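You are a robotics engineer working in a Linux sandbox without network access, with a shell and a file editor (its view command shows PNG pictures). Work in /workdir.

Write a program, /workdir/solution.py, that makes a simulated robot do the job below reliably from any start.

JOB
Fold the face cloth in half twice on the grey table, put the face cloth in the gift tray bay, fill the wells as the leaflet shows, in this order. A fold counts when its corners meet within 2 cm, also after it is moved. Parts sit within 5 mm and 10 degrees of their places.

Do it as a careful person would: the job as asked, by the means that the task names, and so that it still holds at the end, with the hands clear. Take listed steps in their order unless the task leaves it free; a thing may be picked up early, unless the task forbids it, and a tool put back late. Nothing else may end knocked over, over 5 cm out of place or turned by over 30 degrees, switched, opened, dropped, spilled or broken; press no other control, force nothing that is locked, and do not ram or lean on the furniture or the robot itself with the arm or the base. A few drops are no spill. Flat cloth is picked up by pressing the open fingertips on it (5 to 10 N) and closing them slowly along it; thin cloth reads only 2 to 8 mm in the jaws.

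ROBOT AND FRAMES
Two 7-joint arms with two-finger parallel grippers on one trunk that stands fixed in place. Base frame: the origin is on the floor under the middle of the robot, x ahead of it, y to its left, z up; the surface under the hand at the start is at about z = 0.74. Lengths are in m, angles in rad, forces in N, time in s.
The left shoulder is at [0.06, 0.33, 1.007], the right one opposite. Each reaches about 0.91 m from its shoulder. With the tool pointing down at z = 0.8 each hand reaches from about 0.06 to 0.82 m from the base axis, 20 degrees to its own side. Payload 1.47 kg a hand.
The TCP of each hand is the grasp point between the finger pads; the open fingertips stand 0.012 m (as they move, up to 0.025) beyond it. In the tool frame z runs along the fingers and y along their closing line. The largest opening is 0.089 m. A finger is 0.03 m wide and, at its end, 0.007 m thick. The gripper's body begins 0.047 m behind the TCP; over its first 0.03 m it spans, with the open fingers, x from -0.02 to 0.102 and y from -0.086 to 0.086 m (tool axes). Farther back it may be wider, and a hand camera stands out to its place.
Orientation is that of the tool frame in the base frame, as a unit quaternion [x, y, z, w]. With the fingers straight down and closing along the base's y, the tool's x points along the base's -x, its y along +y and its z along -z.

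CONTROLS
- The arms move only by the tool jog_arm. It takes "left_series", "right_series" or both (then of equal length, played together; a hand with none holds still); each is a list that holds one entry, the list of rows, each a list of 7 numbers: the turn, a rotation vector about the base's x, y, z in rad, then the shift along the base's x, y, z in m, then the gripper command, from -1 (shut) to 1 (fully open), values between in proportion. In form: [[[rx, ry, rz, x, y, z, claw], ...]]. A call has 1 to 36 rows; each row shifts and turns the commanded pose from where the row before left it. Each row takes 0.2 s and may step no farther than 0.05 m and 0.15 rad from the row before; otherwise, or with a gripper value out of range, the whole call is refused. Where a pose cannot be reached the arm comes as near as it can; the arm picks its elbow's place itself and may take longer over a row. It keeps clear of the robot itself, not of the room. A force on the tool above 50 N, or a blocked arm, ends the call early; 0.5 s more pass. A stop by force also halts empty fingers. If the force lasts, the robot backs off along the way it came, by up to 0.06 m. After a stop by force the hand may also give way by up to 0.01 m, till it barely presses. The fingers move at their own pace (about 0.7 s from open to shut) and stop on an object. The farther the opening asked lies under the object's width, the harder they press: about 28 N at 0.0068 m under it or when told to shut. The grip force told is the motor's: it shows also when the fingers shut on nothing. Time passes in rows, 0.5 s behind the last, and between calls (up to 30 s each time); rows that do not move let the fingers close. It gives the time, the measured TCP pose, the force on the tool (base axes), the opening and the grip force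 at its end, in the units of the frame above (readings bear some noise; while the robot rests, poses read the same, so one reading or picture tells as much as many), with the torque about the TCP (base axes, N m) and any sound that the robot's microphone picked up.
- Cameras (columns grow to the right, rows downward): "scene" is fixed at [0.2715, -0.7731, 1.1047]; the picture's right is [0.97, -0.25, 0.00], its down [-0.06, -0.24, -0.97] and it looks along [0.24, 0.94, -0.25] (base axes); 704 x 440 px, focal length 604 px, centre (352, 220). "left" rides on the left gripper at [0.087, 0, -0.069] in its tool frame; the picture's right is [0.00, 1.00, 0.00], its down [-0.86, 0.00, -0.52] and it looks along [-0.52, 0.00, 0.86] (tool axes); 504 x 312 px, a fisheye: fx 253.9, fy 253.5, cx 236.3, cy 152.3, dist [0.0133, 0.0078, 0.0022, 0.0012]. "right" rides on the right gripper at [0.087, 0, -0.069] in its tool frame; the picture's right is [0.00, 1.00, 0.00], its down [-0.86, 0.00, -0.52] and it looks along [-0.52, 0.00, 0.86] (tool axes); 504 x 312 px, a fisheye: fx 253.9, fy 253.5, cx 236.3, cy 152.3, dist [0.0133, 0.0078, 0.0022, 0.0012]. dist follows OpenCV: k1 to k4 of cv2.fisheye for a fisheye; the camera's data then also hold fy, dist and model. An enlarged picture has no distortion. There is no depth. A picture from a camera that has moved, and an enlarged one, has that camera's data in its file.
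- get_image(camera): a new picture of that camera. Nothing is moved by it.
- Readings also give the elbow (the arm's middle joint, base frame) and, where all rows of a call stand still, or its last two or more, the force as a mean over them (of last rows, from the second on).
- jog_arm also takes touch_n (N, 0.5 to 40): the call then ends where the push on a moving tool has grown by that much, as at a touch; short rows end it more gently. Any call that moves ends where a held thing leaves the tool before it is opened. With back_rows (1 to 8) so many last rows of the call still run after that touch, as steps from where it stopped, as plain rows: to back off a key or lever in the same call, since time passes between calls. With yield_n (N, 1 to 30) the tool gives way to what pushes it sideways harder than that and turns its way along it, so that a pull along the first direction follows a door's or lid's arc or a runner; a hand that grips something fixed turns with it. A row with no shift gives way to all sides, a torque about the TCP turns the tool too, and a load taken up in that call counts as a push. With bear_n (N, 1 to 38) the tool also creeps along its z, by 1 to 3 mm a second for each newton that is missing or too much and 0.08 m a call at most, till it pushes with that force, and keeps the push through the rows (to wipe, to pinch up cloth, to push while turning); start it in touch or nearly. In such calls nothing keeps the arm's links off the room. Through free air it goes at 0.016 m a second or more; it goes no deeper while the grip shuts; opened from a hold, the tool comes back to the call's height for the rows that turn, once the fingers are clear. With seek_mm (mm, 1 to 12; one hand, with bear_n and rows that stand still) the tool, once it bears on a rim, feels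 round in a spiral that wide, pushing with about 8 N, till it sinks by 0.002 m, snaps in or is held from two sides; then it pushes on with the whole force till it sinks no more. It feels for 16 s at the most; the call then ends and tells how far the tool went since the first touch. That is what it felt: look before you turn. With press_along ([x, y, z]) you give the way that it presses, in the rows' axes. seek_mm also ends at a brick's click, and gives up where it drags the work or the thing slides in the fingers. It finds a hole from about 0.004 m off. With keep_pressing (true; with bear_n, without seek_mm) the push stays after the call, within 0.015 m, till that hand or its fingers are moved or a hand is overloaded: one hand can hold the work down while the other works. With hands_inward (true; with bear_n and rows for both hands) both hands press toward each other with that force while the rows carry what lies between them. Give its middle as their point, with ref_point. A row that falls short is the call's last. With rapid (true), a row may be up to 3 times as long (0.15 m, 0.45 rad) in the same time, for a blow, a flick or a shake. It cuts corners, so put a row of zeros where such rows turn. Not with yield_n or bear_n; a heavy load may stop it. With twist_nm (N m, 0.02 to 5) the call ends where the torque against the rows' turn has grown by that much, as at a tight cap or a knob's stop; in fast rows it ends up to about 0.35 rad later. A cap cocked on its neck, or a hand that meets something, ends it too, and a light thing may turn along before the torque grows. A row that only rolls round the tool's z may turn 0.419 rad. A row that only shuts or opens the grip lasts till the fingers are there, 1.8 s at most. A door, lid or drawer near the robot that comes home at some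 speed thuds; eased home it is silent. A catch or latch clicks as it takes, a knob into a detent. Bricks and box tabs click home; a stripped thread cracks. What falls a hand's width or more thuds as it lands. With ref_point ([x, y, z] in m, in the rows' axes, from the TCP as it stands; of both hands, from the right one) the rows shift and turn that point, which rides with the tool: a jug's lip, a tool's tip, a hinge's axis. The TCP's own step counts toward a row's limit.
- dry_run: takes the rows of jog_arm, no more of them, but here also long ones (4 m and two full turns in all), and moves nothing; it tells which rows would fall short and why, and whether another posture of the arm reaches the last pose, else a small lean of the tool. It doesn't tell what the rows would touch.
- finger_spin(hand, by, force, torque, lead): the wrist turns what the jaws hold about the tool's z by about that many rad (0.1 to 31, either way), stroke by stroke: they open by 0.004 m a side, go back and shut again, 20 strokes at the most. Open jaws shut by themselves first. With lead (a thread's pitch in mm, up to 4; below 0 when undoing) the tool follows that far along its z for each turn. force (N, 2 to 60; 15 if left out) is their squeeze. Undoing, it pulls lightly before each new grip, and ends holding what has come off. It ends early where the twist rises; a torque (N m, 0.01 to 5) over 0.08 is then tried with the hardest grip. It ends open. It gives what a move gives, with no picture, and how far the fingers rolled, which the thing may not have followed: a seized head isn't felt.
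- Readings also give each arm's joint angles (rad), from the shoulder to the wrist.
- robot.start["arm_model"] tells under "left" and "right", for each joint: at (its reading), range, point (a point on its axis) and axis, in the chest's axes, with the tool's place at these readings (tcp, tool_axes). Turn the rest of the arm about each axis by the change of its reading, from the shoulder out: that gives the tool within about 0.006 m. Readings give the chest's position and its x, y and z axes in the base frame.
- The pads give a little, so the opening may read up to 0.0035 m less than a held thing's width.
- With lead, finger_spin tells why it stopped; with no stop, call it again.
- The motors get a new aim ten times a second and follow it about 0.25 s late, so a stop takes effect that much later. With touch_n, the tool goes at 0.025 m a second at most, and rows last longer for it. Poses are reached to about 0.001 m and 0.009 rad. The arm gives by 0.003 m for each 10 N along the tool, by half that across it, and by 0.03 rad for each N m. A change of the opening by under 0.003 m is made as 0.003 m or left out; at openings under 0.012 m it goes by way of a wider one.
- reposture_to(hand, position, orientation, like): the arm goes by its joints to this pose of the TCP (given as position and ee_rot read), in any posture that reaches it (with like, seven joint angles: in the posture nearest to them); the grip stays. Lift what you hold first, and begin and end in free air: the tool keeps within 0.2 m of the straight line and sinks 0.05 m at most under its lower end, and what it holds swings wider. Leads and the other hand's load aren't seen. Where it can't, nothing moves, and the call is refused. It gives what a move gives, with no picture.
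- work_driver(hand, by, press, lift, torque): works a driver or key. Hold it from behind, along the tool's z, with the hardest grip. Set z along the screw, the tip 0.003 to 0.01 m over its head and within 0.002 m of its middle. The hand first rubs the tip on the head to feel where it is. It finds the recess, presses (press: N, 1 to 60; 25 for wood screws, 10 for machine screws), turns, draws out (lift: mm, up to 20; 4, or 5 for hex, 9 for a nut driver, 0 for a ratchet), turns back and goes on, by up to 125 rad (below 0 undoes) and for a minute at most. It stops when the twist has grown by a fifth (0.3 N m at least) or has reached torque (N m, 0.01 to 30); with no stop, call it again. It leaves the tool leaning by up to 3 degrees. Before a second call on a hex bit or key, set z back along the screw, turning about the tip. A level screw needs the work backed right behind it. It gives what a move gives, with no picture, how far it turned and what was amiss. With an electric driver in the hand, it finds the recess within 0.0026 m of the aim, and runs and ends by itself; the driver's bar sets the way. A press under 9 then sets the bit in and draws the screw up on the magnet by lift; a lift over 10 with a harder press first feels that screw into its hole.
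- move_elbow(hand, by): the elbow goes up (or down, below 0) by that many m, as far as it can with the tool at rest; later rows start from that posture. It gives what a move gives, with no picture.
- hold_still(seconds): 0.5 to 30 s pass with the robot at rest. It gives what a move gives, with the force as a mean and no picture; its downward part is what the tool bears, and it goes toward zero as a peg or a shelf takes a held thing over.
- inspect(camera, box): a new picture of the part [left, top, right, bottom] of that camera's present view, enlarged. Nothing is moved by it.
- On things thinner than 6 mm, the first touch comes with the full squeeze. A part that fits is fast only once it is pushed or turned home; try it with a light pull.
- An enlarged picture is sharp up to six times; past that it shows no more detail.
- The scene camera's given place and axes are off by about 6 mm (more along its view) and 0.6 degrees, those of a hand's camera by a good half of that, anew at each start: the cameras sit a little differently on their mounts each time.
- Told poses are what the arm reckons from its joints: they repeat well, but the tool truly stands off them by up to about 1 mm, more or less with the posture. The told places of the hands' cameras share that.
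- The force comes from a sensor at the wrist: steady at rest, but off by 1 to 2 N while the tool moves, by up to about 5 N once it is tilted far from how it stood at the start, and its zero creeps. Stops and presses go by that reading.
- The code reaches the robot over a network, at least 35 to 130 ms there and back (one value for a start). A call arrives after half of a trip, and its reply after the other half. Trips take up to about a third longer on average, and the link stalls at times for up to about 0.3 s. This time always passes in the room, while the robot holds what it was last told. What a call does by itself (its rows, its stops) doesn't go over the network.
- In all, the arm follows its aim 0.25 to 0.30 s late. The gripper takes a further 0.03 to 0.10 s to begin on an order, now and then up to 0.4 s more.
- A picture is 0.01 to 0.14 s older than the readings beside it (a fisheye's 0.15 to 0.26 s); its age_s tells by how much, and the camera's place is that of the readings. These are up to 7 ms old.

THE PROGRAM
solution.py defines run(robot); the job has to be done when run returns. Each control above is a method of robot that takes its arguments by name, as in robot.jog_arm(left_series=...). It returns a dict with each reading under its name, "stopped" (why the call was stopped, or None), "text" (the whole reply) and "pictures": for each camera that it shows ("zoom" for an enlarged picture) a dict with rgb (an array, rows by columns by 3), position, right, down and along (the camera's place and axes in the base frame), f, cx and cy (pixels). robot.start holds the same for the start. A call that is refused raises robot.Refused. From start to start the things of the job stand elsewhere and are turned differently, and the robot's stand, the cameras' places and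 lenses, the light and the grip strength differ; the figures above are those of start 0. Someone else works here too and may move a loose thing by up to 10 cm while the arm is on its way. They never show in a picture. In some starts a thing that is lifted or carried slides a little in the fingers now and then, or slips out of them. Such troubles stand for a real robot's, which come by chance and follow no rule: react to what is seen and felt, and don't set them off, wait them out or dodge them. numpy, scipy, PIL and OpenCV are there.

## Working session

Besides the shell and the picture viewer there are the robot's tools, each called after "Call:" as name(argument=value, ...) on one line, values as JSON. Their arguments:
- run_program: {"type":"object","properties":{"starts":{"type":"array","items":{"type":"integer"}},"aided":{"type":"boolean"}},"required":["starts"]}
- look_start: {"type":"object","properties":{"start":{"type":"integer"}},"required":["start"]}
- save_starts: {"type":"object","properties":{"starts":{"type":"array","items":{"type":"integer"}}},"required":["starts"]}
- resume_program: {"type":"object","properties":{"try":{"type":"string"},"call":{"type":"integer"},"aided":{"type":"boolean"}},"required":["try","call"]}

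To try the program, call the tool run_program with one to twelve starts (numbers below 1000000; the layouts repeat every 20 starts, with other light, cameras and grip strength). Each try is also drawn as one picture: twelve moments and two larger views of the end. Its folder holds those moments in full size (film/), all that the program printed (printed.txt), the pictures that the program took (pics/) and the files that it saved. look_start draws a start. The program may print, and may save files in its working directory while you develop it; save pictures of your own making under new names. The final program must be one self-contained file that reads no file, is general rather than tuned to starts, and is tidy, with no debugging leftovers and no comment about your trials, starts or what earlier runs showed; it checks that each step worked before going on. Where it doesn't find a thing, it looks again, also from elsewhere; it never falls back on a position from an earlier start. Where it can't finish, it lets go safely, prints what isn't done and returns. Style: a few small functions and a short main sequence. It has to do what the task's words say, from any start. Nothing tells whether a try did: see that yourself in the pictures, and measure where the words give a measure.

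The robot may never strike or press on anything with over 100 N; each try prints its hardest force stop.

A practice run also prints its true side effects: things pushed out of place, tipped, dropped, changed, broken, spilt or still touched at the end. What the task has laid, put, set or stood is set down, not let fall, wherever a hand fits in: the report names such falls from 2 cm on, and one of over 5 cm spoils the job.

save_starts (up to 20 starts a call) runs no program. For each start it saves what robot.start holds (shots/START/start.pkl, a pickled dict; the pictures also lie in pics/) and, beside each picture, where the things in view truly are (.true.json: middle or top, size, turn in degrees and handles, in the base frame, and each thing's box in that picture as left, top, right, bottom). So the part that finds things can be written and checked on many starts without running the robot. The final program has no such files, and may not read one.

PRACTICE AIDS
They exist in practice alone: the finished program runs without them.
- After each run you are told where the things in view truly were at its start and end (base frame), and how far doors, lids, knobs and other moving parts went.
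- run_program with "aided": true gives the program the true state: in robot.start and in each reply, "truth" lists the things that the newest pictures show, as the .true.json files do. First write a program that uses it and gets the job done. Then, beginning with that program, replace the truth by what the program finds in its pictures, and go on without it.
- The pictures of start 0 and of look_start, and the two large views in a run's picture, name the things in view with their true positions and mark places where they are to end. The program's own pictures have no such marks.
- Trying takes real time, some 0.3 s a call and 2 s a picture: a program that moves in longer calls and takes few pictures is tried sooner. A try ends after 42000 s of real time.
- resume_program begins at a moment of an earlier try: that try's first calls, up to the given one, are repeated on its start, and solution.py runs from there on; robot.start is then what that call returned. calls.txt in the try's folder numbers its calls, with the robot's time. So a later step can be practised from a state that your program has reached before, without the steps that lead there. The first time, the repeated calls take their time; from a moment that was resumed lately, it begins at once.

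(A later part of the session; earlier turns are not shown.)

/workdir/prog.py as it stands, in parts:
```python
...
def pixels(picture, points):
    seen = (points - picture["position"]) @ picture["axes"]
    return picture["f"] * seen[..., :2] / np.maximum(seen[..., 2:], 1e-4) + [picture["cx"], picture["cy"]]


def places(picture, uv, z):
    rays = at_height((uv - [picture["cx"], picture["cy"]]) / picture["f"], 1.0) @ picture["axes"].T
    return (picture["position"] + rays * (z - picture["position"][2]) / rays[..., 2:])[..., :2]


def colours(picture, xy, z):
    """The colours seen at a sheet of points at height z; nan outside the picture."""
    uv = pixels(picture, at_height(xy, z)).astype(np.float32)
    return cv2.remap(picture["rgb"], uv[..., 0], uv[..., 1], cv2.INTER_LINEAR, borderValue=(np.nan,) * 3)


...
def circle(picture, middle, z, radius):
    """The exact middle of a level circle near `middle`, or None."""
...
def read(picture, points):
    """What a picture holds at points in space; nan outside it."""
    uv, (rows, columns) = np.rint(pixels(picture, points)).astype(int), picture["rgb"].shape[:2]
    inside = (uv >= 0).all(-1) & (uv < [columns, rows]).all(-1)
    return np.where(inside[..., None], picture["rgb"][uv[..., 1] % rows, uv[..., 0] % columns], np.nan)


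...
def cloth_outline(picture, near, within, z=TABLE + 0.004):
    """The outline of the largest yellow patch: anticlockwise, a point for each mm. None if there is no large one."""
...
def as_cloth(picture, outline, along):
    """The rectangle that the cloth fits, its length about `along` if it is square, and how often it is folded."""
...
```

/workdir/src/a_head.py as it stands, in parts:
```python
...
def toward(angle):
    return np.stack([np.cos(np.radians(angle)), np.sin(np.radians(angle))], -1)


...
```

Call:
run_program(starts=[226,224,229,230,233,231,223,225,212,216,204,222], aided=true)

```text
start 226: the program ran to its end; ended at 183 s after 119 calls; force stops 0; side effects: none; picture: runs/041_start226/film.png
truly, at the start (base frame, m): face cloth middle [0.66, 0.334, 0.76], its own corners [[0.676, 0.407, 0.743], [0.604, 0.344, 0.743], [0.636, 0.192, 0.743], [0.762, 0.394, 0.744]], 36% lying open; grey table top [0.809, 0.311, 0.74], turned -90.0 degrees; gift tray bay top [0.726, 0.09, 0.744], turned -90.0 degrees; yellow guest soap middle [0.476, 0.134, 0.752], turned 97.0 degrees; orange guest soap middle [0.54, 0.046, 0.752], turned -81.0 degrees; red guest soap middle [0.571, 0.127, 0.752], turned -24.0 degrees; purple guest soap middle [0.586, -0.137, 0.752], turned -163.0 degrees; blue guest soap middle [0.459, -0.031, 0.752], turned 6.0 degrees; green guest soap middle [0.557, -0.02, 0.752], turned -103.0 degrees; bath oil vial middle [0.53, -0.085, 0.774], turned 2.0 degrees; bath oil vial middle [0.457, -0.142, 0.774], turned 156.0 degrees; lip balm stick middle [0.555, 0.197, 0.772], turned 36.0 degrees; lip balm stick middle [0.511, -0.165, 0.772], turned -50.0 degrees; lip balm stick middle [0.462, 0.083, 0.772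], turned -50.0 degrees; yellow soap strip middle [0.699, -0.236, 0.747], turned -1.0 degrees; purple soap strip middle [0.699, -0.28, 0.747], turned 0.0 degrees
truly, at the end (base frame, m): face cloth middle [0.724, 0.098, 0.756], its own corners [[0.786, 0.165, 0.748], [0.791, 0.154, 0.766], [0.786, 0.17, 0.762], [0.778, 0.172, 0.754]], 26% lying open; grey table top [0.809, 0.311, 0.74], turned -90.0 degrees; gift tray bay top [0.726, 0.09, 0.744], turned -90.0 degrees; yellow guest soap middle [0.476, 0.134, 0.752], turned 97.0 degrees; orange guest soap middle [0.54, 0.046, 0.752], turned -81.0 degrees; red guest soap middle [0.571, 0.127, 0.752], turned -24.0 degrees; purple guest soap middle [0.586, -0.137, 0.752], turned -163.0 degrees; blue guest soap middle [0.459, -0.031, 0.752], turned 6.0 degrees; green guest soap middle [0.557, -0.02, 0.752], turned -103.0 degrees; bath oil vial middle [0.53, -0.085, 0.774], turned 2.0 degrees; bath oil vial middle [0.457, -0.142, 0.774], turned 156.0 degrees; lip balm stick middle [0.527, 0.167, 0.772], turned 31.0 degrees; lip balm stick middle [0.511, -0.165, 0.772], turned -50.0 degrees; lip balm stick middle [0.462, 0.083, 0.772], turned -50.0 degrees; gift tray middle [0.726, 0.013, 0.752], turned -90.0 degrees; blue soap strip middle [0.699, -0.41, 0.747], turned 0.0 degrees

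start 224: the program ran to its end; ended at 185 s after 122 calls; force stops 0; side effects: none; picture: runs/041_start224/film.png
truly, at the start (base frame, m): face cloth middle [0.51, 0.184, 0.76], its own corners [[0.526, 0.257, 0.743], [0.454, 0.194, 0.743], [0.486, 0.043, 0.743], [0.612, 0.244, 0.744]], 36% lying open; grey table top [0.659, 0.161, 0.74], turned -90.0 degrees; gift tray bay top [0.576, -0.059, 0.744], turned -90.0 degrees; yellow guest soap middle [0.304, 0.12, 0.752], turned 173.0 degrees; orange guest soap middle [0.34, -0.091, 0.752], turned 80.0 degrees; red guest soap middle [0.394, -0.003, 0.752], turned 126.0 degrees; purple guest soap middle [0.425, -0.269, 0.752], turned 109.0 degrees; blue guest soap middle [0.35, -0.251, 0.752], turned -59.0 degrees; green guest soap middle [0.406, -0.13, 0.752], turned -99.0 degrees; bath oil vial middle [0.4, -0.071, 0.774], turned -99.0 degrees; bath oil vial middle [0.326, -0.311, 0.774], turned 28.0 degrees; lip balm stick middle [0.397, -0.183, 0.772], turned 25.0 degrees; lip balm stick middle [0.355, -0.148, 0.772], turned -122.0 degrees; lip balm stick middle [0.45, -0.201, 0.772], turned -94.0 degrees; yellow soap strip middle [0.549, -0.386, 0.747], turned -1.0 degrees; gift tray middle [0.576, -0.137, 0.752], turned -90.0 degrees
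truly, at the end (base frame, m): face cloth middle [0.577, -0.062, 0.757], its own corners [[0.642, -0.01, 0.748], [0.637, 0.007, 0.765], [0.64, 0.016, 0.759], [0.64, -0.001, 0.754]], 27% lying open; grey table top [0.659, 0.161, 0.74], turned -90.0 degrees; gift tray bay top [0.576, -0.059, 0.744], turned -90.0 degrees; yellow guest soap middle [0.32, 0.076, 0.752], turned 178.0 degrees; orange guest soap middle [0.34, -0.091, 0.752], turned 80.0 degrees; red guest soap middle [0.394, -0.003, 0.752], turned 126.0 degrees; purple guest soap middle [0.425, -0.269, 0.752], turned 109.0 degrees; blue guest soap middle [0.35, -0.251, 0.752], turned -59.0 degrees; green guest soap middle [0.406, -0.13, 0.752], turned -99.0 degrees; bath oil vial middle [0.4, -0.071, 0.774], turned -99.0 degrees; bath oil vial middle [0.326, -0.311, 0.774], turned 28.0 degrees; lip balm stick middle [0.397, -0.183, 0.772], turned 25.0 degrees; lip balm stick middle [0.355, -0.148, 0.772], turned -122.0 degrees; lip balm stick middle [0.45, -0.201, 0.772], turned -94.0 degrees; gift tray middle [0.576, -0.137, 0.752], turned -90.0 degrees; purple soap strip middle [0.549, -0.43, 0.747], turned 0.0 degrees

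start 229: the program ran to its end; ended at 206 s after 129 calls; force stops 0; side effects: none; picture: runs/041_start229/film.png
truly, at the start (base frame, m): face cloth middle [0.56, 0.284, 0.76], its own corners [[0.576, 0.357, 0.743], [0.504, 0.294, 0.743], [0.536, 0.143, 0.743], [0.662, 0.344, 0.744]], 36% lying open; grey table top [0.709, 0.261, 0.74], turned -90.0 degrees; gift tray bay top [0.626, 0.041, 0.744], turned -90.0 degrees; yellow guest soap middle [0.485, 0.047, 0.752], turned 71.0 degrees; orange guest soap middle [0.379, -0.011, 0.752], turned -50.0 degrees; red guest soap middle [0.346, 0.123, 0.752], turned 153.0 degrees; purple guest soap middle [0.48, -0.149, 0.752], turned -2.0 degrees; blue guest soap middle [0.412, -0.16, 0.752], turned 104.0 degrees; green guest soap middle [0.423, -0.085, 0.752], turned -86.0 degrees; bath oil vial middle [0.419, 0.132, 0.774], turned 90.0 degrees; bath oil vial middle [0.351, -0.117, 0.774], turned -85.0 degrees; lip balm stick middle [0.486, 0.152, 0.772], turned -148.0 degrees; lip balm stick middle [0.472, 0.104, 0.772], turned -137.0 degrees; lip balm stick middle [0.478, -0.075, 0.772], turned 31.0 degrees; gift tray middle [0.626, -0.037, 0.752], turned -90.0 degrees; yellow soap strip middle [0.599, -0.286, 0.747], turned -1.0 degrees
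truly, at the end (base frame, m): face cloth middle [0.625, 0.043, 0.757], its own corners [[0.687, 0.1, 0.747], [0.682, 0.11, 0.765], [0.689, 0.119, 0.761], [0.685, 0.108, 0.751]], 27% lying open; grey table top [0.709, 0.261, 0.74], turned -90.0 degrees; gift tray bay top [0.626, 0.041, 0.744], turned -90.0 degrees; yellow guest soap middle [0.485, 0.047, 0.752], turned 71.0 degrees; orange guest soap middle [0.379, -0.011, 0.752], turned -50.0 degrees; red guest soap middle [0.346, 0.123, 0.752], turned 153.0 degrees; purple guest soap middle [0.48, -0.149, 0.752], turned -2.0 degrees; blue guest soap middle [0.412, -0.16, 0.752], turned 104.0 degrees; green guest soap middle [0.423, -0.085, 0.752], turned -86.0 degrees; bath oil vial middle [0.417, 0.119, 0.774], turned 90.0 degrees; bath oil vial middle [0.351, -0.117, 0.774], turned -85.0 degrees; lip balm stick middle [0.418, 0.058, 0.772], turned 177.0 degrees; lip balm stick middle [0.472, 0.104, 0.772], turned -137.0 degrees; lip balm stick middle [0.478, -0.075, 0.772], turned 31.0 degrees; gift tray middle [0.626, -0.037, 0.752], turned -90.0 degrees; orange soap strip middle [0.599, -0.417, 0.747], turned -1.0 degrees

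start 230: the program ran to its end; ended at 219 s after 132 calls; force stops 0; side effects: none; picture: runs/041_start230/film.png
truly, at the start (base frame, m): face cloth middle [0.51, 0.234, 0.76], its own corners [[0.526, 0.307, 0.743], [0.454, 0.244, 0.743], [0.486, 0.093, 0.743], [0.612, 0.294, 0.744]], 36% lying open; grey table top [0.659, 0.211, 0.74], turned -90.0 degrees; gift tray bay top [0.576, -0.009, 0.744], turned -90.0 degrees; yellow guest soap middle [0.422, 0.025, 0.752], turned 76.0 degrees; orange guest soap middle [0.343, 0.006, 0.752], turned -145.0 degrees; red guest soap middle [0.357, 0.084, 0.752], turned 97.0 degrees; purple guest soap middle [0.422, -0.217, 0.752], turned -167.0 degrees; blue guest soap middle [0.359, -0.186, 0.752], turned 91.0 degrees; green guest soap middle [0.365, -0.107, 0.752], turned 85.0 degrees; bath oil vial middle [0.442, 0.105, 0.774], turned 73.0 degrees; bath oil vial middle [0.405, -0.052, 0.774], turned -52.0 degrees; lip balm stick middle [0.307, 0.151, 0.772], turned 24.0 degrees; lip balm stick middle [0.305, -0.262, 0.772], turned 177.0 degrees; lip balm stick middle [0.303, -0.137, 0.772], turned -89.0 degrees; gift tray middle [0.576, -0.087, 0.752], turned -90.0 degrees; yellow soap strip middle [0.549, -0.336, 0.747], turned -1.0 degrees
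truly, at the end (base frame, m): face cloth middle [0.574, -0.009, 0.757], its own corners [[0.639, 0.047, 0.748], [0.633, 0.06, 0.764], [0.639, 0.069, 0.76], [0.637, 0.054, 0.753]], 27% lying open; grey table top [0.659, 0.211, 0.74], turned -90.0 degrees; gift tray bay top [0.576, -0.009, 0.744], turned -90.0 degrees; yellow guest soap middle [0.422, 0.025, 0.752], turned 76.0 degrees; orange guest soap middle [0.343, 0.006, 0.752], turned -145.0 degrees; red guest soap middle [0.357, 0.084, 0.752], turned 97.0 degrees; purple guest soap middle [0.422, -0.217, 0.752], turned -167.0 degrees; blue guest soap middle [0.359, -0.186, 0.752], turned 91.0 degrees; green guest soap middle [0.365, -0.107, 0.752], turned 85.0 degrees; bath oil vial middle [0.319, -0.052, 0.774], turned 73.0 degrees; bath oil vial middle [0.405, -0.052, 0.774], turned -52.0 degrees; lip balm stick middle [0.427, -0.105, 0.772], turned 33.0 degrees; lip balm stick middle [0.305, -0.262, 0.772], turned 177.0 degrees; lip balm stick middle [0.303, -0.137, 0.772], turned -89.0 degrees; gift tray middle [0.576, -0.087, 0.752], turned -90.0 degrees; green soap strip middle [0.549, -0.423, 0.747], turned 1.0 degrees

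start 233: the program ran to its end; ended at 217 s after 141 calls; force stops 0; side effects: none; picture: runs/041_start233/film.png
truly, at the start (base frame, m): face cloth middle [0.56, 0.284, 0.76], its own corners [[0.576, 0.357, 0.743], [0.504, 0.294, 0.743], [0.536, 0.143, 0.743], [0.662, 0.344, 0.744]], 36% lying open; grey table top [0.709, 0.261, 0.74], turned -90.0 degrees; gift tray bay top [0.626, 0.041, 0.744], turned -90.0 degrees; yellow guest soap middle [0.483, 0.075, 0.752], turned 84.0 degrees; orange guest soap middle [0.363, 0.208, 0.752], turned -110.0 degrees; red guest soap middle [0.48, 0.154, 0.752], turned -177.0 degrees; purple guest soap middle [0.471, -0.188, 0.752], turned 85.0 degrees; blue guest soap middle [0.372, -0.054, 0.752], turned 46.0 degrees; green guest soap middle [0.439, -0.129, 0.752], turned -6.0 degrees; bath oil vial middle [0.416, 0.051, 0.774], turned 6.0 degrees; bath oil vial middle [0.491, -0.106, 0.774], turned -74.0 degrees; lip balm stick middle [0.498, -0.02, 0.772], turned -96.0 degrees; lip balm stick middle [0.365, 0.124, 0.772], turned -110.0 degrees; lip balm stick middle [0.383, -0.128, 0.772], turned -68.0 degrees; gift tray middle [0.626, -0.037, 0.752], turned -90.0 degrees; yellow soap strip middle [0.599, -0.286, 0.747], turned -1.0 degrees
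truly, at the end (base frame, m): face cloth middle [0.628, 0.043, 0.757], its own corners [[0.691, 0.1, 0.748], [0.69, 0.105, 0.766], [0.694, 0.116, 0.762], [0.688, 0.109, 0.753]], 27% lying open; grey table top [0.709, 0.261, 0.74], turned -90.0 degrees; gift tray bay top [0.626, 0.041, 0.744], turned -90.0 degrees; yellow guest soap middle [0.483, 0.075, 0.752], turned 84.0 degrees; orange guest soap middle [0.421, 0.157, 0.752], turned -110.0 degrees; red guest soap middle [0.48, 0.154, 0.752], turned -177.0 degrees; purple guest soap middle [0.471, -0.188, 0.752], turned 85.0 degrees; blue guest soap middle [0.372, -0.054, 0.752], turned 46.0 degrees; green guest soap middle [0.439, -0.129, 0.752], turned -6.0 degrees; bath oil vial middle [0.416, 0.051, 0.774], turned 6.0 degrees; bath oil vial middle [0.491, -0.106, 0.774], turned -74.0 degrees; lip balm stick middle [0.498, -0.02, 0.772], turned -96.0 degrees; lip balm stick middle [0.365, 0.124, 0.772], turned -110.0 degrees; lip balm stick middle [0.383, -0.128, 0.772], turned -68.0 degrees; gift tray middle [0.626, -0.037, 0.752], turned -90.0 degrees; orange soap strip middle [0.599, -0.417, 0.747], turned -1.0 degrees

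start 231: the program ran to its end; ended at 184 s after 119 calls; force stops 0; side effects: none; picture: runs/041_start231/film.png
truly, at the start (base frame, m): face cloth middle [0.56, 0.234, 0.76], its own corners [[0.576, 0.307, 0.743], [0.504, 0.244, 0.743], [0.536, 0.093, 0.743], [0.662, 0.294, 0.744]], 36% lying open; grey table top [0.709, 0.211, 0.74], turned -90.0 degrees; gift tray bay top [0.626, -0.009, 0.744], turned -90.0 degrees; yellow guest soap middle [0.476, -0.032, 0.752], turned 1.0 degrees; orange guest soap middle [0.385, 0.022, 0.752], turned 155.0 degrees; red guest soap middle [0.362, 0.19, 0.752], turned -159.0 degrees; purple guest soap middle [0.472, 0.07, 0.752], turned 50.0 degrees; blue guest soap middle [0.411, -0.241, 0.752], turned -146.0 degrees; green guest soap middle [0.41, -0.069, 0.752], turned -4.0 degrees; bath oil vial middle [0.474, -0.231, 0.774], turned -50.0 degrees; bath oil vial middle [0.38, -0.131, 0.774], turned 3.0 degrees; lip balm stick middle [0.484, -0.185, 0.772], turned 3.0 degrees; lip balm stick middle [0.369, -0.178, 0.772], turned 106.0 degrees; lip balm stick middle [0.411, -0.175, 0.772], turned 35.0 degrees; yellow soap strip middle [0.599, -0.336, 0.747], turned -1.0 degrees; purple soap strip middle [0.599, -0.38, 0.747], turned 0.0 degrees
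truly, at the end (base frame, m): face cloth middle [0.625, -0.009, 0.757], its own corners [[0.688, 0.044, 0.747], [0.685, 0.057, 0.765], [0.691, 0.065, 0.76], [0.688, 0.055, 0.754]], 26% lying open; grey table top [0.709, 0.211, 0.74], turned -90.0 degrees; gift tray bay top [0.626, -0.009, 0.744], turned -90.0 degrees; yellow guest soap middle [0.476, -0.032, 0.752], turned 1.0 degrees; orange guest soap middle [0.385, 0.022, 0.752], turned 155.0 degrees; red guest soap middle [0.368, 0.127, 0.752], turned -151.0 degrees; purple guest soap middle [0.472, 0.07, 0.752], turned 50.0 degrees; blue guest soap middle [0.411, -0.241, 0.752], turned -146.0 degrees; green guest soap middle [0.41, -0.069, 0.752], turned -4.0 degrees; bath oil vial middle [0.474, -0.231, 0.774], turned -50.0 degrees; bath oil vial middle [0.38, -0.131, 0.774], turned 3.0 degrees; lip balm stick middle [0.484, -0.185, 0.772], turned 3.0 degrees; lip balm stick middle [0.369, -0.178, 0.772], turned 106.0 degrees; lip balm stick middle [0.411, -0.175, 0.772], turned 35.0 degrees; gift tray middle [0.626, -0.087, 0.752], turned -90.0 degrees; green soap strip middle [0.599, -0.423, 0.747], turned 1.0 degrees

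start 223: the program ran to its end; ended at 189 s after 119 calls; force stops 0; side effects: none; picture: runs/041_start223/film.png
truly, at the start (base frame, m): face cloth middle [0.61, 0.384, 0.76], its own corners [[0.626, 0.457, 0.743], [0.554, 0.394, 0.743], [0.586, 0.243, 0.743], [0.712, 0.444, 0.744]], 36% lying open; grey table top [0.759, 0.361, 0.74], turned -90.0 degrees; gift tray bay top [0.676, 0.141, 0.744], turned -90.0 degrees; yellow guest soap middle [0.463, 0.241, 0.752], turned -67.0 degrees; orange guest soap middle [0.444, -0.084, 0.752], turned -134.0 degrees; red guest soap middle [0.509, 0.168, 0.752], turned 169.0 degrees; purple guest soap middle [0.524, 0.06, 0.752], turned 170.0 degrees; blue guest soap middle [0.428, 0.052, 0.752], turned -47.0 degrees; green guest soap middle [0.528, 0.244, 0.752], turned -91.0 degrees; bath oil vial middle [0.411, 0.139, 0.774], turned 178.0 degrees; bath oil vial middle [0.436, -0.019, 0.774], turned 98.0 degrees; lip balm stick middle [0.4, 0.233, 0.772], turned -170.0 degrees; lip balm stick middle [0.442, 0.181, 0.772], turned -96.0 degrees; lip balm stick middle [0.479, -0.017, 0.772], turned 16.0 degrees; yellow soap strip middle [0.649, -0.186, 0.747], turned -1.0 degrees; purple soap strip middle [0.649, -0.229, 0.747], turned 0.0 degrees
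truly, at the end (base frame, m): face cloth middle [0.675, 0.142, 0.757], its own corners [[0.739, 0.203, 0.749], [0.745, 0.202, 0.767], [0.74, 0.216, 0.761], [0.731, 0.21, 0.753]], 26% lying open; grey table top [0.759, 0.361, 0.74], turned -90.0 degrees; gift tray bay top [0.676, 0.141, 0.744], turned -90.0 degrees; yellow guest soap middle [0.463, 0.241, 0.752], turned -67.0 degrees; orange guest soap middle [0.444, -0.084, 0.752], turned -134.0 degrees; red guest soap middle [0.509, 0.168, 0.752], turned 169.0 degrees; purple guest soap middle [0.524, 0.06, 0.752], turned 170.0 degrees; blue guest soap middle [0.428, 0.052, 0.752], turned -47.0 degrees; green guest soap middle [0.528, 0.244, 0.752], turned -91.0 degrees; bath oil vial middle [0.411, 0.139, 0.774], turned 178.0 degrees; bath oil vial middle [0.436, -0.019, 0.774], turned 98.0 degrees; lip balm stick middle [0.469, 0.117, 0.772], turned -170.0 degrees; lip balm stick middle [0.442, 0.181, 0.772], turned -96.0 degrees; lip balm stick middle [0.479, -0.017, 0.772], turned 16.0 degrees; gift tray middle [0.676, 0.063, 0.752], turned -90.0 degrees; gift leaflet middle [0.903, 0.093, 0.873], turned -88.0 degrees

start 225: the program ran to its end; ended at 165 s after 109 calls; force stops 0; side effects: none; picture: runs/041_start225/film.png
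truly, at the start (base frame, m): face cloth middle [0.66, 0.334, 0.76], its own corners [[0.676, 0.407, 0.743], [0.604, 0.344, 0.743], [0.636, 0.193, 0.743], [0.762, 0.394, 0.744]], 36% lying open; grey table top [0.809, 0.311, 0.74], turned -90.0 degrees; gift tray bay top [0.726, 0.091, 0.744], turned -90.0 degrees; yellow guest soap middle [0.448, 0.199, 0.752], turned -61.0 degrees; orange guest soap middle [0.483, 0.058, 0.752], turned 109.0 degrees; red guest soap middle [0.527, 0.186, 0.752], turned 51.0 degrees; purple guest soap middle [0.5, -0.133, 0.752], turned 105.0 degrees; blue guest soap middle [0.58, 0.029, 0.752], turned -26.0 degrees; green guest soap middle [0.569, -0.047, 0.752], turned -19.0 degrees; bath oil vial middle [0.53, 0.118, 0.774], turned -94.0 degrees; bath oil vial middle [0.505, -0.079, 0.774], turned -17.0 degrees; lip balm stick middle [0.487, 0.116, 0.772], turned -113.0 degrees; lip balm stick middle [0.557, -0.124, 0.772], turned 95.0 degrees; lip balm stick middle [0.505, -0.008, 0.772], turned 20.0 degrees; yellow soap strip middle [0.699, -0.236, 0.747], turned -1.0 degrees; purple soap strip middle [0.699, -0.279, 0.747], turned 0.0 degrees
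truly, at the end (base frame, m): face cloth middle [0.724, 0.093, 0.757], its own corners [[0.787, 0.148, 0.747], [0.789, 0.161, 0.765], [0.789, 0.168, 0.759], [0.783, 0.159, 0.752]], 27% lying open; grey table top [0.809, 0.311, 0.74], turned -90.0 degrees; gift tray bay top [0.726, 0.091, 0.744], turned -90.0 degrees; yellow guest soap middle [0.448, 0.199, 0.752], turned -61.0 degrees; orange guest soap middle [0.483, 0.058, 0.752], turned 109.0 degrees; red guest soap middle [0.527, 0.186, 0.752], turned 51.0 degrees; purple guest soap middle [0.5, -0.133, 0.752], turned 105.0 degrees; blue guest soap middle [0.58, 0.029, 0.752], turned -26.0 degrees; green guest soap middle [0.569, -0.047, 0.752], turned -19.0 degrees; bath oil vial middle [0.53, 0.118, 0.774], turned -94.0 degrees; bath oil vial middle [0.505, -0.079, 0.774], turned -17.0 degrees; lip balm stick middle [0.487, 0.116, 0.772], turned -113.0 degrees; lip balm stick middle [0.557, -0.124, 0.772], turned 95.0 degrees; lip balm stick middle [0.505, -0.008, 0.772], turned 20.0 degrees; gift tray middle [0.726, 0.013, 0.752], turned -90.0 degrees; gift leaflet middle [0.987, 0.08, 0.873], turned -101.0 degrees

start 212: the program ran to its end; ended at 191 s after 122 calls; force stops 0; side effects: none; picture: runs/041_start212/film.png
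truly, at the start (base frame, m): face cloth middle [0.56, 0.234, 0.76], its own corners [[0.576, 0.307, 0.743], [0.504, 0.244, 0.743], [0.536, 0.093, 0.743], [0.662, 0.294, 0.744]], 36% lying open; grey table top [0.709, 0.211, 0.74], turned -90.0 degrees; gift tray bay top [0.626, -0.009, 0.744], turned -90.0 degrees; yellow guest soap middle [0.473, 0.093, 0.752], turned 48.0 degrees; orange guest soap middle [0.435, -0.038, 0.752], turned 85.0 degrees; red guest soap middle [0.399, 0.079, 0.752], turned 90.0 degrees; purple guest soap middle [0.446, 0.02, 0.752], turned 174.0 degrees; blue guest soap middle [0.392, -0.149, 0.752], turned -87.0 degrees; green guest soap middle [0.478, -0.152, 0.752], turned 115.0 degrees; bath oil vial middle [0.363, -0.008, 0.774], turned 147.0 degrees; bath oil vial middle [0.445, -0.232, 0.774], turned -108.0 degrees; lip balm stick middle [0.351, 0.077, 0.772], turned -33.0 degrees; lip balm stick middle [0.378, -0.235, 0.772], turned -155.0 degrees; lip balm stick middle [0.362, -0.101, 0.772], turned 166.0 degrees; yellow soap strip middle [0.599, -0.336, 0.747], turned -1.0 degrees; purple soap strip middle [0.599, -0.38, 0.747], turned 0.0 degrees
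truly, at the end (base frame, m): face cloth middle [0.629, -0.003, 0.757], its own corners [[0.688, 0.06, 0.748], [0.689, 0.06, 0.767], [0.692, 0.072, 0.763], [0.687, 0.068, 0.755]], 27% lying open; grey table top [0.709, 0.211, 0.74], turned -90.0 degrees; gift tray bay top [0.626, -0.009, 0.744], turned -90.0 degrees; yellow guest soap middle [0.473, 0.093, 0.752], turned 48.0 degrees; orange guest soap middle [0.435, -0.038, 0.752], turned 85.0 degrees; red guest soap middle [0.399, 0.079, 0.752], turned 90.0 degrees; purple guest soap middle [0.446, 0.02, 0.752], turned 174.0 degrees; blue guest soap middle [0.392, -0.149, 0.752], turned -87.0 degrees; green guest soap middle [0.478, -0.152, 0.752], turned 115.0 degrees; bath oil vial middle [0.363, -0.008, 0.774], turned 147.0 degrees; bath oil vial middle [0.445, -0.232, 0.774], turned -108.0 degrees; lip balm stick middle [0.479, -0.087, 0.772], turned -33.0 degrees; lip balm stick middle [0.378, -0.235, 0.772], turned -155.0 degrees; lip balm stick middle [0.362, -0.101, 0.772], turned 166.0 degrees; gift tray middle [0.626, -0.087, 0.752], turned -90.0 degrees; green soap strip middle [0.599, -0.423, 0.747], turned 1.0 degrees

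start 216: the program ran to its end; ended at 163 s after 109 calls; force stops 0; side effects: none; picture: runs/041_start216/film.png
truly, at the start (base frame, m): face cloth middle [0.51, 0.334, 0.76], its own corners [[0.526, 0.407, 0.743], [0.454, 0.344, 0.743], [0.486, 0.193, 0.743], [0.612, 0.394, 0.744]], 36% lying open; grey table top [0.659, 0.311, 0.74], turned -90.0 degrees; gift tray bay top [0.576, 0.091, 0.744], turned -90.0 degrees; yellow guest soap middle [0.423, 0.162, 0.752], turned -26.0 degrees; orange guest soap middle [0.419, 0.073, 0.752], turned 154.0 degrees; red guest soap middle [0.346, 0.123, 0.752], turned 100.0 degrees; purple guest soap middle [0.43, -0.136, 0.752], turned 94.0 degrees; blue guest soap middle [0.327, -0.055, 0.752], turned -40.0 degrees; green guest soap middle [0.329, -0.128, 0.752], turned -83.0 degrees; bath oil vial middle [0.3, 0.176, 0.774], turned -123.0 degrees; bath oil vial middle [0.441, -0.059, 0.774], turned -50.0 degrees; lip balm stick middle [0.385, -0.019, 0.772], turned 168.0 degrees; lip balm stick middle [0.363, 0.037, 0.772], turned -24.0 degrees; lip balm stick middle [0.313, 0.002, 0.772], turned -119.0 degrees; gift tray middle [0.576, 0.013, 0.752], turned -90.0 degrees; yellow soap strip middle [0.549, -0.236, 0.747], turned -1.0 degrees
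truly, at the end (base frame, m): face cloth middle [0.576, 0.092, 0.757], its own corners [[0.64, 0.149, 0.748], [0.64, 0.155, 0.767], [0.642, 0.165, 0.761], [0.634, 0.157, 0.753]], 26% lying open; grey table top [0.659, 0.311, 0.74], turned -90.0 degrees; gift tray bay top [0.576, 0.091, 0.744], turned -90.0 degrees; yellow guest soap middle [0.423, 0.162, 0.752], turned -26.0 degrees; orange guest soap middle [0.419, 0.073, 0.752], turned 154.0 degrees; red guest soap middle [0.346, 0.123, 0.752], turned 100.0 degrees; purple guest soap middle [0.43, -0.136, 0.752], turned 94.0 degrees; blue guest soap middle [0.327, -0.055, 0.752], turned -40.0 degrees; green guest soap middle [0.329, -0.128, 0.752], turned -83.0 degrees; bath oil vial middle [0.3, 0.176, 0.774], turned -123.0 degrees; bath oil vial middle [0.441, -0.059, 0.774], turned -50.0 degrees; lip balm stick middle [0.385, -0.019, 0.772], turned 168.0 degrees; lip balm stick middle [0.363, 0.037, 0.772], turned -24.0 degrees; lip balm stick middle [0.313, 0.002, 0.772], turned -119.0 degrees; gift tray middle [0.576, 0.013, 0.752], turned -90.0 degrees; blue soap strip middle [0.549, -0.41, 0.747], turned 0.0 degrees

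start 204: the program ran to its end; ended at 190 s after 122 calls; force stops 0; side effects: none; picture: runs/041_start204/film.png
truly, at the start (base frame, m): face cloth middle [0.51, 0.184, 0.76], its own corners [[0.526, 0.257, 0.743], [0.454, 0.194, 0.743], [0.486, 0.043, 0.743], [0.612, 0.244, 0.744]], 36% lying open; grey table top [0.659, 0.161, 0.74], turned -90.0 degrees; gift tray bay top [0.576, -0.059, 0.744], turned -90.0 degrees; yellow guest soap middle [0.304, 0.12, 0.752], turned 173.0 degrees; orange guest soap middle [0.34, -0.091, 0.752], turned 80.0 degrees; red guest soap middle [0.394, -0.003, 0.752], turned 126.0 degrees; purple guest soap middle [0.425, -0.269, 0.752], turned 109.0 degrees; blue guest soap middle [0.35, -0.251, 0.752], turned -59.0 degrees; green guest soap middle [0.406, -0.13, 0.752], turned -99.0 degrees; bath oil vial middle [0.4, -0.071, 0.774], turned -99.0 degrees; bath oil vial middle [0.326, -0.311, 0.774], turned 28.0 degrees; lip balm stick middle [0.397, -0.183, 0.772], turned 25.0 degrees; lip balm stick middle [0.355, -0.148, 0.772], turned -122.0 degrees; lip balm stick middle [0.45, -0.201, 0.772], turned -94.0 degrees; yellow soap strip middle [0.549, -0.386, 0.747], turned -1.0 degrees; gift tray middle [0.576, -0.137, 0.752], turned -90.0 degrees
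truly, at the end (base frame, m): face cloth middle [0.576, -0.057, 0.757], its own corners [[0.636, 0.004, 0.747], [0.635, 0.005, 0.766], [0.64, 0.017, 0.762], [0.637, 0.011, 0.753]], 26% lying open; grey table top [0.659, 0.161, 0.74], turned -90.0 degrees; gift tray bay top [0.576, -0.059, 0.744], turned -90.0 degrees; yellow guest soap middle [0.321, 0.077, 0.752], turned 177.0 degrees; orange guest soap middle [0.34, -0.091, 0.752], turned 80.0 degrees; red guest soap middle [0.394, -0.003, 0.752], turned 126.0 degrees; purple guest soap middle [0.425, -0.269, 0.752], turned 109.0 degrees; blue guest soap middle [0.35, -0.251, 0.752], turned -59.0 degrees; green guest soap middle [0.406, -0.13, 0.752], turned -99.0 degrees; bath oil vial middle [0.4, -0.071, 0.774], turned -99.0 degrees; bath oil vial middle [0.326, -0.311, 0.774], turned 28.0 degrees; lip balm stick middle [0.397, -0.183, 0.772], turned 25.0 degrees; lip balm stick middle [0.355, -0.148, 0.772], turned -122.0 degrees; lip balm stick middle [0.45, -0.201, 0.772], turned -94.0 degrees; gift tray middle [0.576, -0.137, 0.752], turned -90.0 degrees; purple soap strip middle [0.549, -0.43, 0.747], turned 0.0 degrees

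start 222: the program ran to its end; ended at 182 s after 119 calls; force stops 0; side effects: none; picture: runs/041_start222/film.png
truly, at the start (base frame, m): face cloth middle [0.61, 0.284, 0.76], its own corners [[0.626, 0.357, 0.743], [0.554, 0.294, 0.743], [0.586, 0.143, 0.743], [0.712, 0.344, 0.744]], 36% lying open; grey table top [0.759, 0.261, 0.74], turned -90.0 degrees; gift tray bay top [0.676, 0.041, 0.744], turned -90.0 degrees; yellow guest soap middle [0.409, 0.197, 0.752], turned 153.0 degrees; orange guest soap middle [0.458, 0.011, 0.752], turned 97.0 degrees; red guest soap middle [0.521, 0.134, 0.752], turned 71.0 degrees; purple guest soap middle [0.533, -0.155, 0.752], turned 90.0 degrees; blue guest soap middle [0.467, -0.161, 0.752], turned 133.0 degrees; green guest soap middle [0.528, -0.061, 0.752], turned -51.0 degrees; bath oil vial middle [0.436, 0.096, 0.774], turned -52.0 degrees; bath oil vial middle [0.423, -0.103, 0.774], turned 77.0 degrees; lip balm stick middle [0.435, -0.046, 0.772], turned 33.0 degrees; lip balm stick middle [0.508, -0.003, 0.772], turned -85.0 degrees; lip balm stick middle [0.47, -0.1, 0.772], turned 134.0 degrees; gift tray middle [0.676, -0.037, 0.752], turned -90.0 degrees; yellow soap strip middle [0.649, -0.286, 0.747], turned -1.0 degrees
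truly, at the end (base frame, m): face cloth middle [0.674, 0.041, 0.757], its own corners [[0.736, 0.098, 0.747], [0.736, 0.104, 0.766], [0.741, 0.114, 0.761], [0.735, 0.106, 0.753]], 27% lying open; grey table top [0.759, 0.261, 0.74], turned -90.0 degrees; gift tray bay top [0.676, 0.041, 0.744], turned -90.0 degrees; yellow guest soap middle [0.42, 0.177, 0.752], turned 148.0 degrees; orange guest soap middle [0.458, 0.011, 0.752], turned 97.0 degrees; red guest soap middle [0.521, 0.134, 0.752], turned 71.0 degrees; purple guest soap middle [0.533, -0.155, 0.752], turned 90.0 degrees; blue guest soap middle [0.467, -0.161, 0.752], turned 133.0 degrees; green guest soap middle [0.528, -0.061, 0.752], turned -51.0 degrees; bath oil vial middle [0.436, 0.096, 0.774], turned -52.0 degrees; bath oil vial middle [0.423, -0.103, 0.774], turned 77.0 degrees; lip balm stick middle [0.435, -0.046, 0.772], turned 33.0 degrees; lip balm stick middle [0.508, -0.003, 0.772], turned -85.0 degrees; lip balm stick middle [0.47, -0.1, 0.772], turned 134.0 degrees; gift tray middle [0.676, -0.037, 0.752], turned -90.0 degrees; orange soap strip middle [0.649, -0.416, 0.747], turned -1.0 degrees
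```

```bash
cd /workdir; python t43.py 041; grep -H " LE " runs/041_*/log.txt | sed 's/runs.041_start//; s/.log.txt://'; cat t64.out | tr '\n' '|'
```

```text
041 204  L284 W138 a 94 BL ( 63,135) BR ( 56,-143) Lf ( -4,  4) R ( 10, 13) w [10.4] | BLmv (  1,-17) top ( -1,  4) 3rd (  6, 12) 2nd ( -2,  5) | end ( -1,  1) (  4, 13) (  1,  7) 14
041 212  L286 W140 a 95 BL ( 67,134) BR ( 57,-143) Lf ( -8,  5) R (  9, 13) w [9.9] | BLmv (  1,-15) top ( -2,  6) 3rd (  4, 14) 2nd ( -4,  6) | end (  1,  0) (  4, 12) ( -1,  8) 13
041 216  L287 W139 a 94 BL ( 69,133) BR ( 60,-145) Lf ( -8,  5) R (  8, 14) w [10.8] | BLmv (  1,-13) top ( -0,  9) 3rd (  5, 15) 2nd ( -6,  6) | end (  0,  6) (  2, 16) ( -6,  8) 16
041 222  L285 W139 a 96 BL ( 69,132) BR ( 60,-142) Lf ( -3,  5) R (  8, 10) w [11.3] | BLmv ( -2,-14) top ( -1,  9) 3rd (  6, 15) 2nd ( -2,  6) | end (  0,  6) (  5, 16) ( -1,  8) 17
041 223  L282 W139 a 92 BL ( 66,134) BR ( 65,-141) Lf ( -9,  3) R (  0,  7) w [10.5] | BLmv (  1,-12) top (  6,  3) 3rd (  5, 13) 2nd ( -8,  4) | end (  6, -1) (  1, 13) ( -8,  7) 16
041 224  L289 W141 a 97 BL ( 71,130) BR ( 61,-144) Lf ( -5,  5) R (  7, 11) w [10.5] | BLmv (  0,-14) top ( -6, 19) 3rd (  0, 25) 2nd ( -3,  6) | end ( -5, 17) ( -2, 26) ( -2,  9) 26
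041 225  L289 W140 a 94 BL ( 70,133) BR ( 61,-143) Lf ( -6,  7) R (  7, 13) w [10.8] | BLmv (  0,-14) top (  0, 15) 3rd (  3, 21) 2nd ( -3,  8) | end (  2, 13) (  2, 20) ( -4, 11) 20
041 226  L280 W136 a 94 BL ( 69,136) BR ( 64,-140) Lf (-10,  5) R (  3, 10) w [9.2] | BLmv (  1,-15) top (  2, -4) 3rd (  5,  8) 2nd (-10,  6) | end (  5,-11) (  0,  5) ( -8,  7) 22
041 229  L285 W139 a 97 BL ( 69,130) BR ( 59,-142) Lf ( -5,  5) R (  9, 10) w [10.5] | BLmv ( -1, -2) top ( -4, 11) 3rd (  5, 18) 2nd ( -2,  5) | end ( -5, 10) (  2, 19) ( -2,  8) 19
041 230  L289 W142 a 96 BL ( 70,129) BR ( 59,-145) Lf ( -6,  5) R (  9, 11) w [8.2] | BLmv ( -0,-14) top ( -7, 15) 3rd (  1, 26) 2nd ( -4,  6) | end ( -6, 13) (  0, 22) ( -2,  7) 22
041 231  L289 W140 a 95 BL ( 67,133) BR ( 58,-143) Lf ( -4,  6) R ( 10, 13) w [10.6] | BLmv (  1,-16) top ( -4, 11) 3rd (  4, 18) 2nd ( -2,  8) | end ( -3, 13) (  3, 21) (  0, 11) 21
041 233  L286 W141 a 95 BL ( 69,132) BR ( 60,-143) Lf ( -6,  4) R ( 10, 13) w [10.3] | BLmv ( -0,-13) top ( -2,  6) 3rd (  5, 12) 2nd ( -5,  5) | end ( -1,  5) (  3, 16) ( -3,  9) 16
204  LE 93 124.1 exp 124.8 w10.4 lean -0 63.9,118.1 47.6,17.1 59.8,20.2 60.3,123.4
212  LE 93 128.0 exp 126.1 w9.6 lean -0 66.4,118.9 46.9,16.2 61.3,21.0 59.7,123.5
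216  LE 80 129.4 exp 126.5 w10.3 lean -0 68.8,118.4 47.4,13.6 60.7,17.7 61.1,122.9
222  LE 90 126.0 exp 125.3 w11.3 lean -0 67.3,117.1 47.9,15.6 66.9,23.6 62.9,122.6
223  LE 90 126.7 exp 123.8 w10.5 lean -0 66.0,122.1 53.7,14.4 58.9,19.3 57.1,125.4
224  LE 93 128.8 exp 127.3 w10.5 lean 0 69.9,115.1 50.1,17.8 66.1,24.9 64.4,119.8
225  LE 80 132.4 exp 127.3 w10.4 lean -0 69.9,118.7 48.7,12.9 62.1,18.0 64.4,126.1
226  LE 90 124.1 exp 122.9 w8.8 lean -0 68.8,120.0 57.1,15.5 63.4,20.1 59.2,125.6
229  LE 100 124.6 exp 125.4 w10.1 lean 0 66.4,116.4 50.9,18.6 67.7,24.7 62.9,120.9
230  LE 103 125.2 exp 127.6 w7.5 lean -0 69.4,114.6 50.6,22.1 63.0,24.8 63.8,119.2
231  LE 90 127.9 exp 127.3 w10.3 lean -0 67.5,115.9 47.1,16.3 63.5,19.8 63.2,123.3
233  LE 112 124.9 exp 126.2 w9.9 lean 0 66.4,117.7 48.3,15.8 68.4,28.3 61.7,122.1
114 8 8+v+b/8+v+y+b e-290 8+v+b/8+v+y+b e-290|120 8 8+v+b+b/8+v+b+b e-292 8+v+b+b/8+v+b+b e-292|122 8 8+v+b+b/8+v+b+b e-291 8+v+b+b/8+v+b+b e-291|124 8 8+v+b+b/8+v+b+b e-292 8+v+b+b/8+v+b+b e-292|131 8 8+v+b+b/8+v+b+b e-291 8+v+b+b/8+v+b+b e-291|133 8 8+v+b+b/8+v+b+b e-291 8+v+b+b/8+v+b+b e-291|134 8 8+v+b/8+v+y+b e-291 8+v+b/8+v+y+b e-291|135 8 8+v+b+b/8+v+b+b e-293 8+v+b+b/8+v+b+b e-293|137 8 8+v+b+b/8+v+b+b e-291 8+v+b+b/8+v+b+b e-291|138 8 8+v+b+b/8+v+b+b e-292 8+v+b+b/8+v+b+b e-292|154 8 8+v+b/8+v+y+b e-292 8+v+b/8+v+y+b e-292|168 8 8+v+b+b/8+v+b+b e-291 8+v+b+b/8+v+b+b e-291|rt1 8 8+v+b+b/8+v+b+b e-290 8+v+b+b/8+v+b+b e-290|180 8 8+v+b+b/8+v+b+b e-292 8+v+b+b/8+v+b+b e-292|182 8 8+v+b+b/8+v+b+b e-291 8+v+b+b/8+v+b+b e-291|185 8 8+v+b+b/8+v+b+b e-290 8+v+b+b/8+v+b+b e-290|188 8 8+b+b/8+b+b e-291 8+b+b/8+b+b e-291|t23 8 8+v+b+b/8+v+b+b e-292 8+v+b+b/8+v+b+b e-292|t25 8 8+v+b+b/8+v+b+b e-290 8+v+b+b/8+v+b+b e-290|t26 8 8+v+b+b/8+v+b+b e-290 8+v+b+b/8+v+b+b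 e-290|rt3 8 8+v+b+b/8+v+b+b e-291 8+v+b+b/8+v+b+b e-291|t45 8 8+v+b+b/8+v+b+b e-293 8+v+b+b/8+v+b+b e-293|rt5 8 8+v+b+b/8+v+b+b e-292 8+v+b+b/8+v+b+b e-292|rt6 8 8+v+b+b/8+v+b+b e-291 8+v+b+b/8+v+b+b e-291|141 8 8+v+b+b/8+v+b+b e-291 8+v+b+b/8+v+b+b e-291|143 8 8+v+b+b/8+v+b+b e-291 8+v+b+b/8+v+b+b e-291|146 8 8+v+b+b/8+v+b+b e-291 8+v+b+b/8+v+b+b e-291|147 8 8+v+b+b/8+v+b+b e-291 8+v+b+b/8+v+b+b e-291|150 8 8+v+b+b/8+v+b+b e-292 8+v+b+b/8+v+b+b e-292|152 8 8+v+b+b/8+v+b+b e-291 8+v+b+b/8+v+b+b e-291|156 8 8+v+b+b/8+v+b+b e-292 8+v+b+b/8+v+b+b e-292|159 8 8+v+b+b/8+v+b e-291 8+v+b+b/8+v+b e-291|174 8 8+v+b/8+v+y+b e-290 8+v+b/8+v+y+b e-290|t54 8 8+v+b/8+v+y+b e-291 8+v+b/8+v+y+b e-291|t74 8 8+v+b/8+v+b e-291 8+v+b/8+v+y+b e-291|t94 8 8+v+b/8+v+y+b e-292 8+v+b/8+v+y+b e-292|212 8 8+v+b+b/8+v+b+b e-291 8+v+b+b/8+v+b+b e-290|216 8 8+v+b+b/8+v+b+b e-292 8+v+b+b/8+v+b+b e-292|220 8 8+v+b+b/8+v+b+b e-291 8+v+b+b/8+v+b+b e-291|223 8 8+v+b+b/8+v+b+b e-292 8+v+b+b/8+v+b+b e-292|224 8 8+v+b+b/8+v+b+b e-291 8+v+b+b/8+v+b+b e-291|225 8 8+v+b+b/8+v+b+b e-291 8+v+b+b/8+v+b+b e-291|228 8 8+v+b+b/8+v+b+b e-291 8+v+b+b/8+v+b+b e-291|229 8 8+v+b+b/8+v+b+b e-291 8+v+b+b/8+v+b+b e-291|230 8 8+v+b+b/8+v+b+b e-291 8+v+b+b/8+v+b+b e-291|231 8 8+v+b+b/8+v+b+b e-293 8+v+b+b/8+v+b+b e-293|232 8 8+v+b+b/8+v+b+b e-293 8+v+b+b/8+v+b+b e-293|233 8 8+v+b+b/8+v+b+b e-291 8+v+b+b/8+v+b+b e-291|
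```

```bash
cd /workdir; cat > t65.py <<'E'
import glob,re,sys,pickle,cv2,numpy as np, prog as P
T=[]
for s in sys.argv[2:]:
    d='runs/%s_start%s'%(sys.argv[1],s); L=open(d+'/log.txt').read().split('\n')
    def load(n):
        p,tr,now=pickle.load(open(d+'/pic_%03d.pkl'%n,'rb')); p['rgb']=p['rgb'].astype(np.float32)
        return p,np.array([t for t in tr if t['name']=='face cloth'][0]['own_corners'])
    i=[k for k,l in enumerate(L) if 'folds 1 rag 0' in l][-1]; col=[]
    ns=[int(L[i].split()[0]),int([l for l in L[i:] if ' LE ' in l][0].split()[1]),int([l for l in L[i+1:] if 'cloth folds' in l][0].split()[0])]
    p,c=load(ns[0]); st=P.as_cloth(p,P.cloth_outline(p,p['point'][:2],.27,P.TABLE+.01),90); A=P.toward(np.array([st.along-90,st.along]))
    for n,(y0,y1),z in zip(ns,((-.165,.165),(.06,.16),(-.03,.16)),(.01,.011,.02)):
        p,c=load(n); k=1.5 if n==ns[0] else 3 if n==ns[1] else 1.5
        g=np.stack(np.meshgrid(np.arange(-.1 if k<2 else -.005,.1 if k<2 else .095,.001/k)[:300],np.arange(y1,y0,-.001/k)),-1)
        im=np.nan_to_num(P.colours(p,st.middle+g@A,.74+z)).clip(0,255).astype(np.uint8)[...,::-1].copy()
        px=lambda xy:(((xy-st.middle)@A.T-g[0,0])*[1000*k,-1000*k]).astype(int)
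        o=P.cloth_outline(p,p['point'][:2],.27 if k<2 else .06,.74+z)
        for q in px(o[::4]): cv2.circle(im,tuple(q),0,(255,0,0),-1)
        for q in px(P.places(p,P.pixels(p,c),.74+z)): cv2.circle(im,tuple(q),2,(0,0,255),-1)
        cv2.putText(im,s,(2,14),0,.5,(0,0,255),1); col.append(im)
    T.append(np.vstack(col))
h=min(len(t) for t in T); cv2.imwrite('v/a.png',np.hstack([t[:h] for t in T]))
E
python t65.py 041 226 223 204 224 225 230
```

```text
(no output)
```

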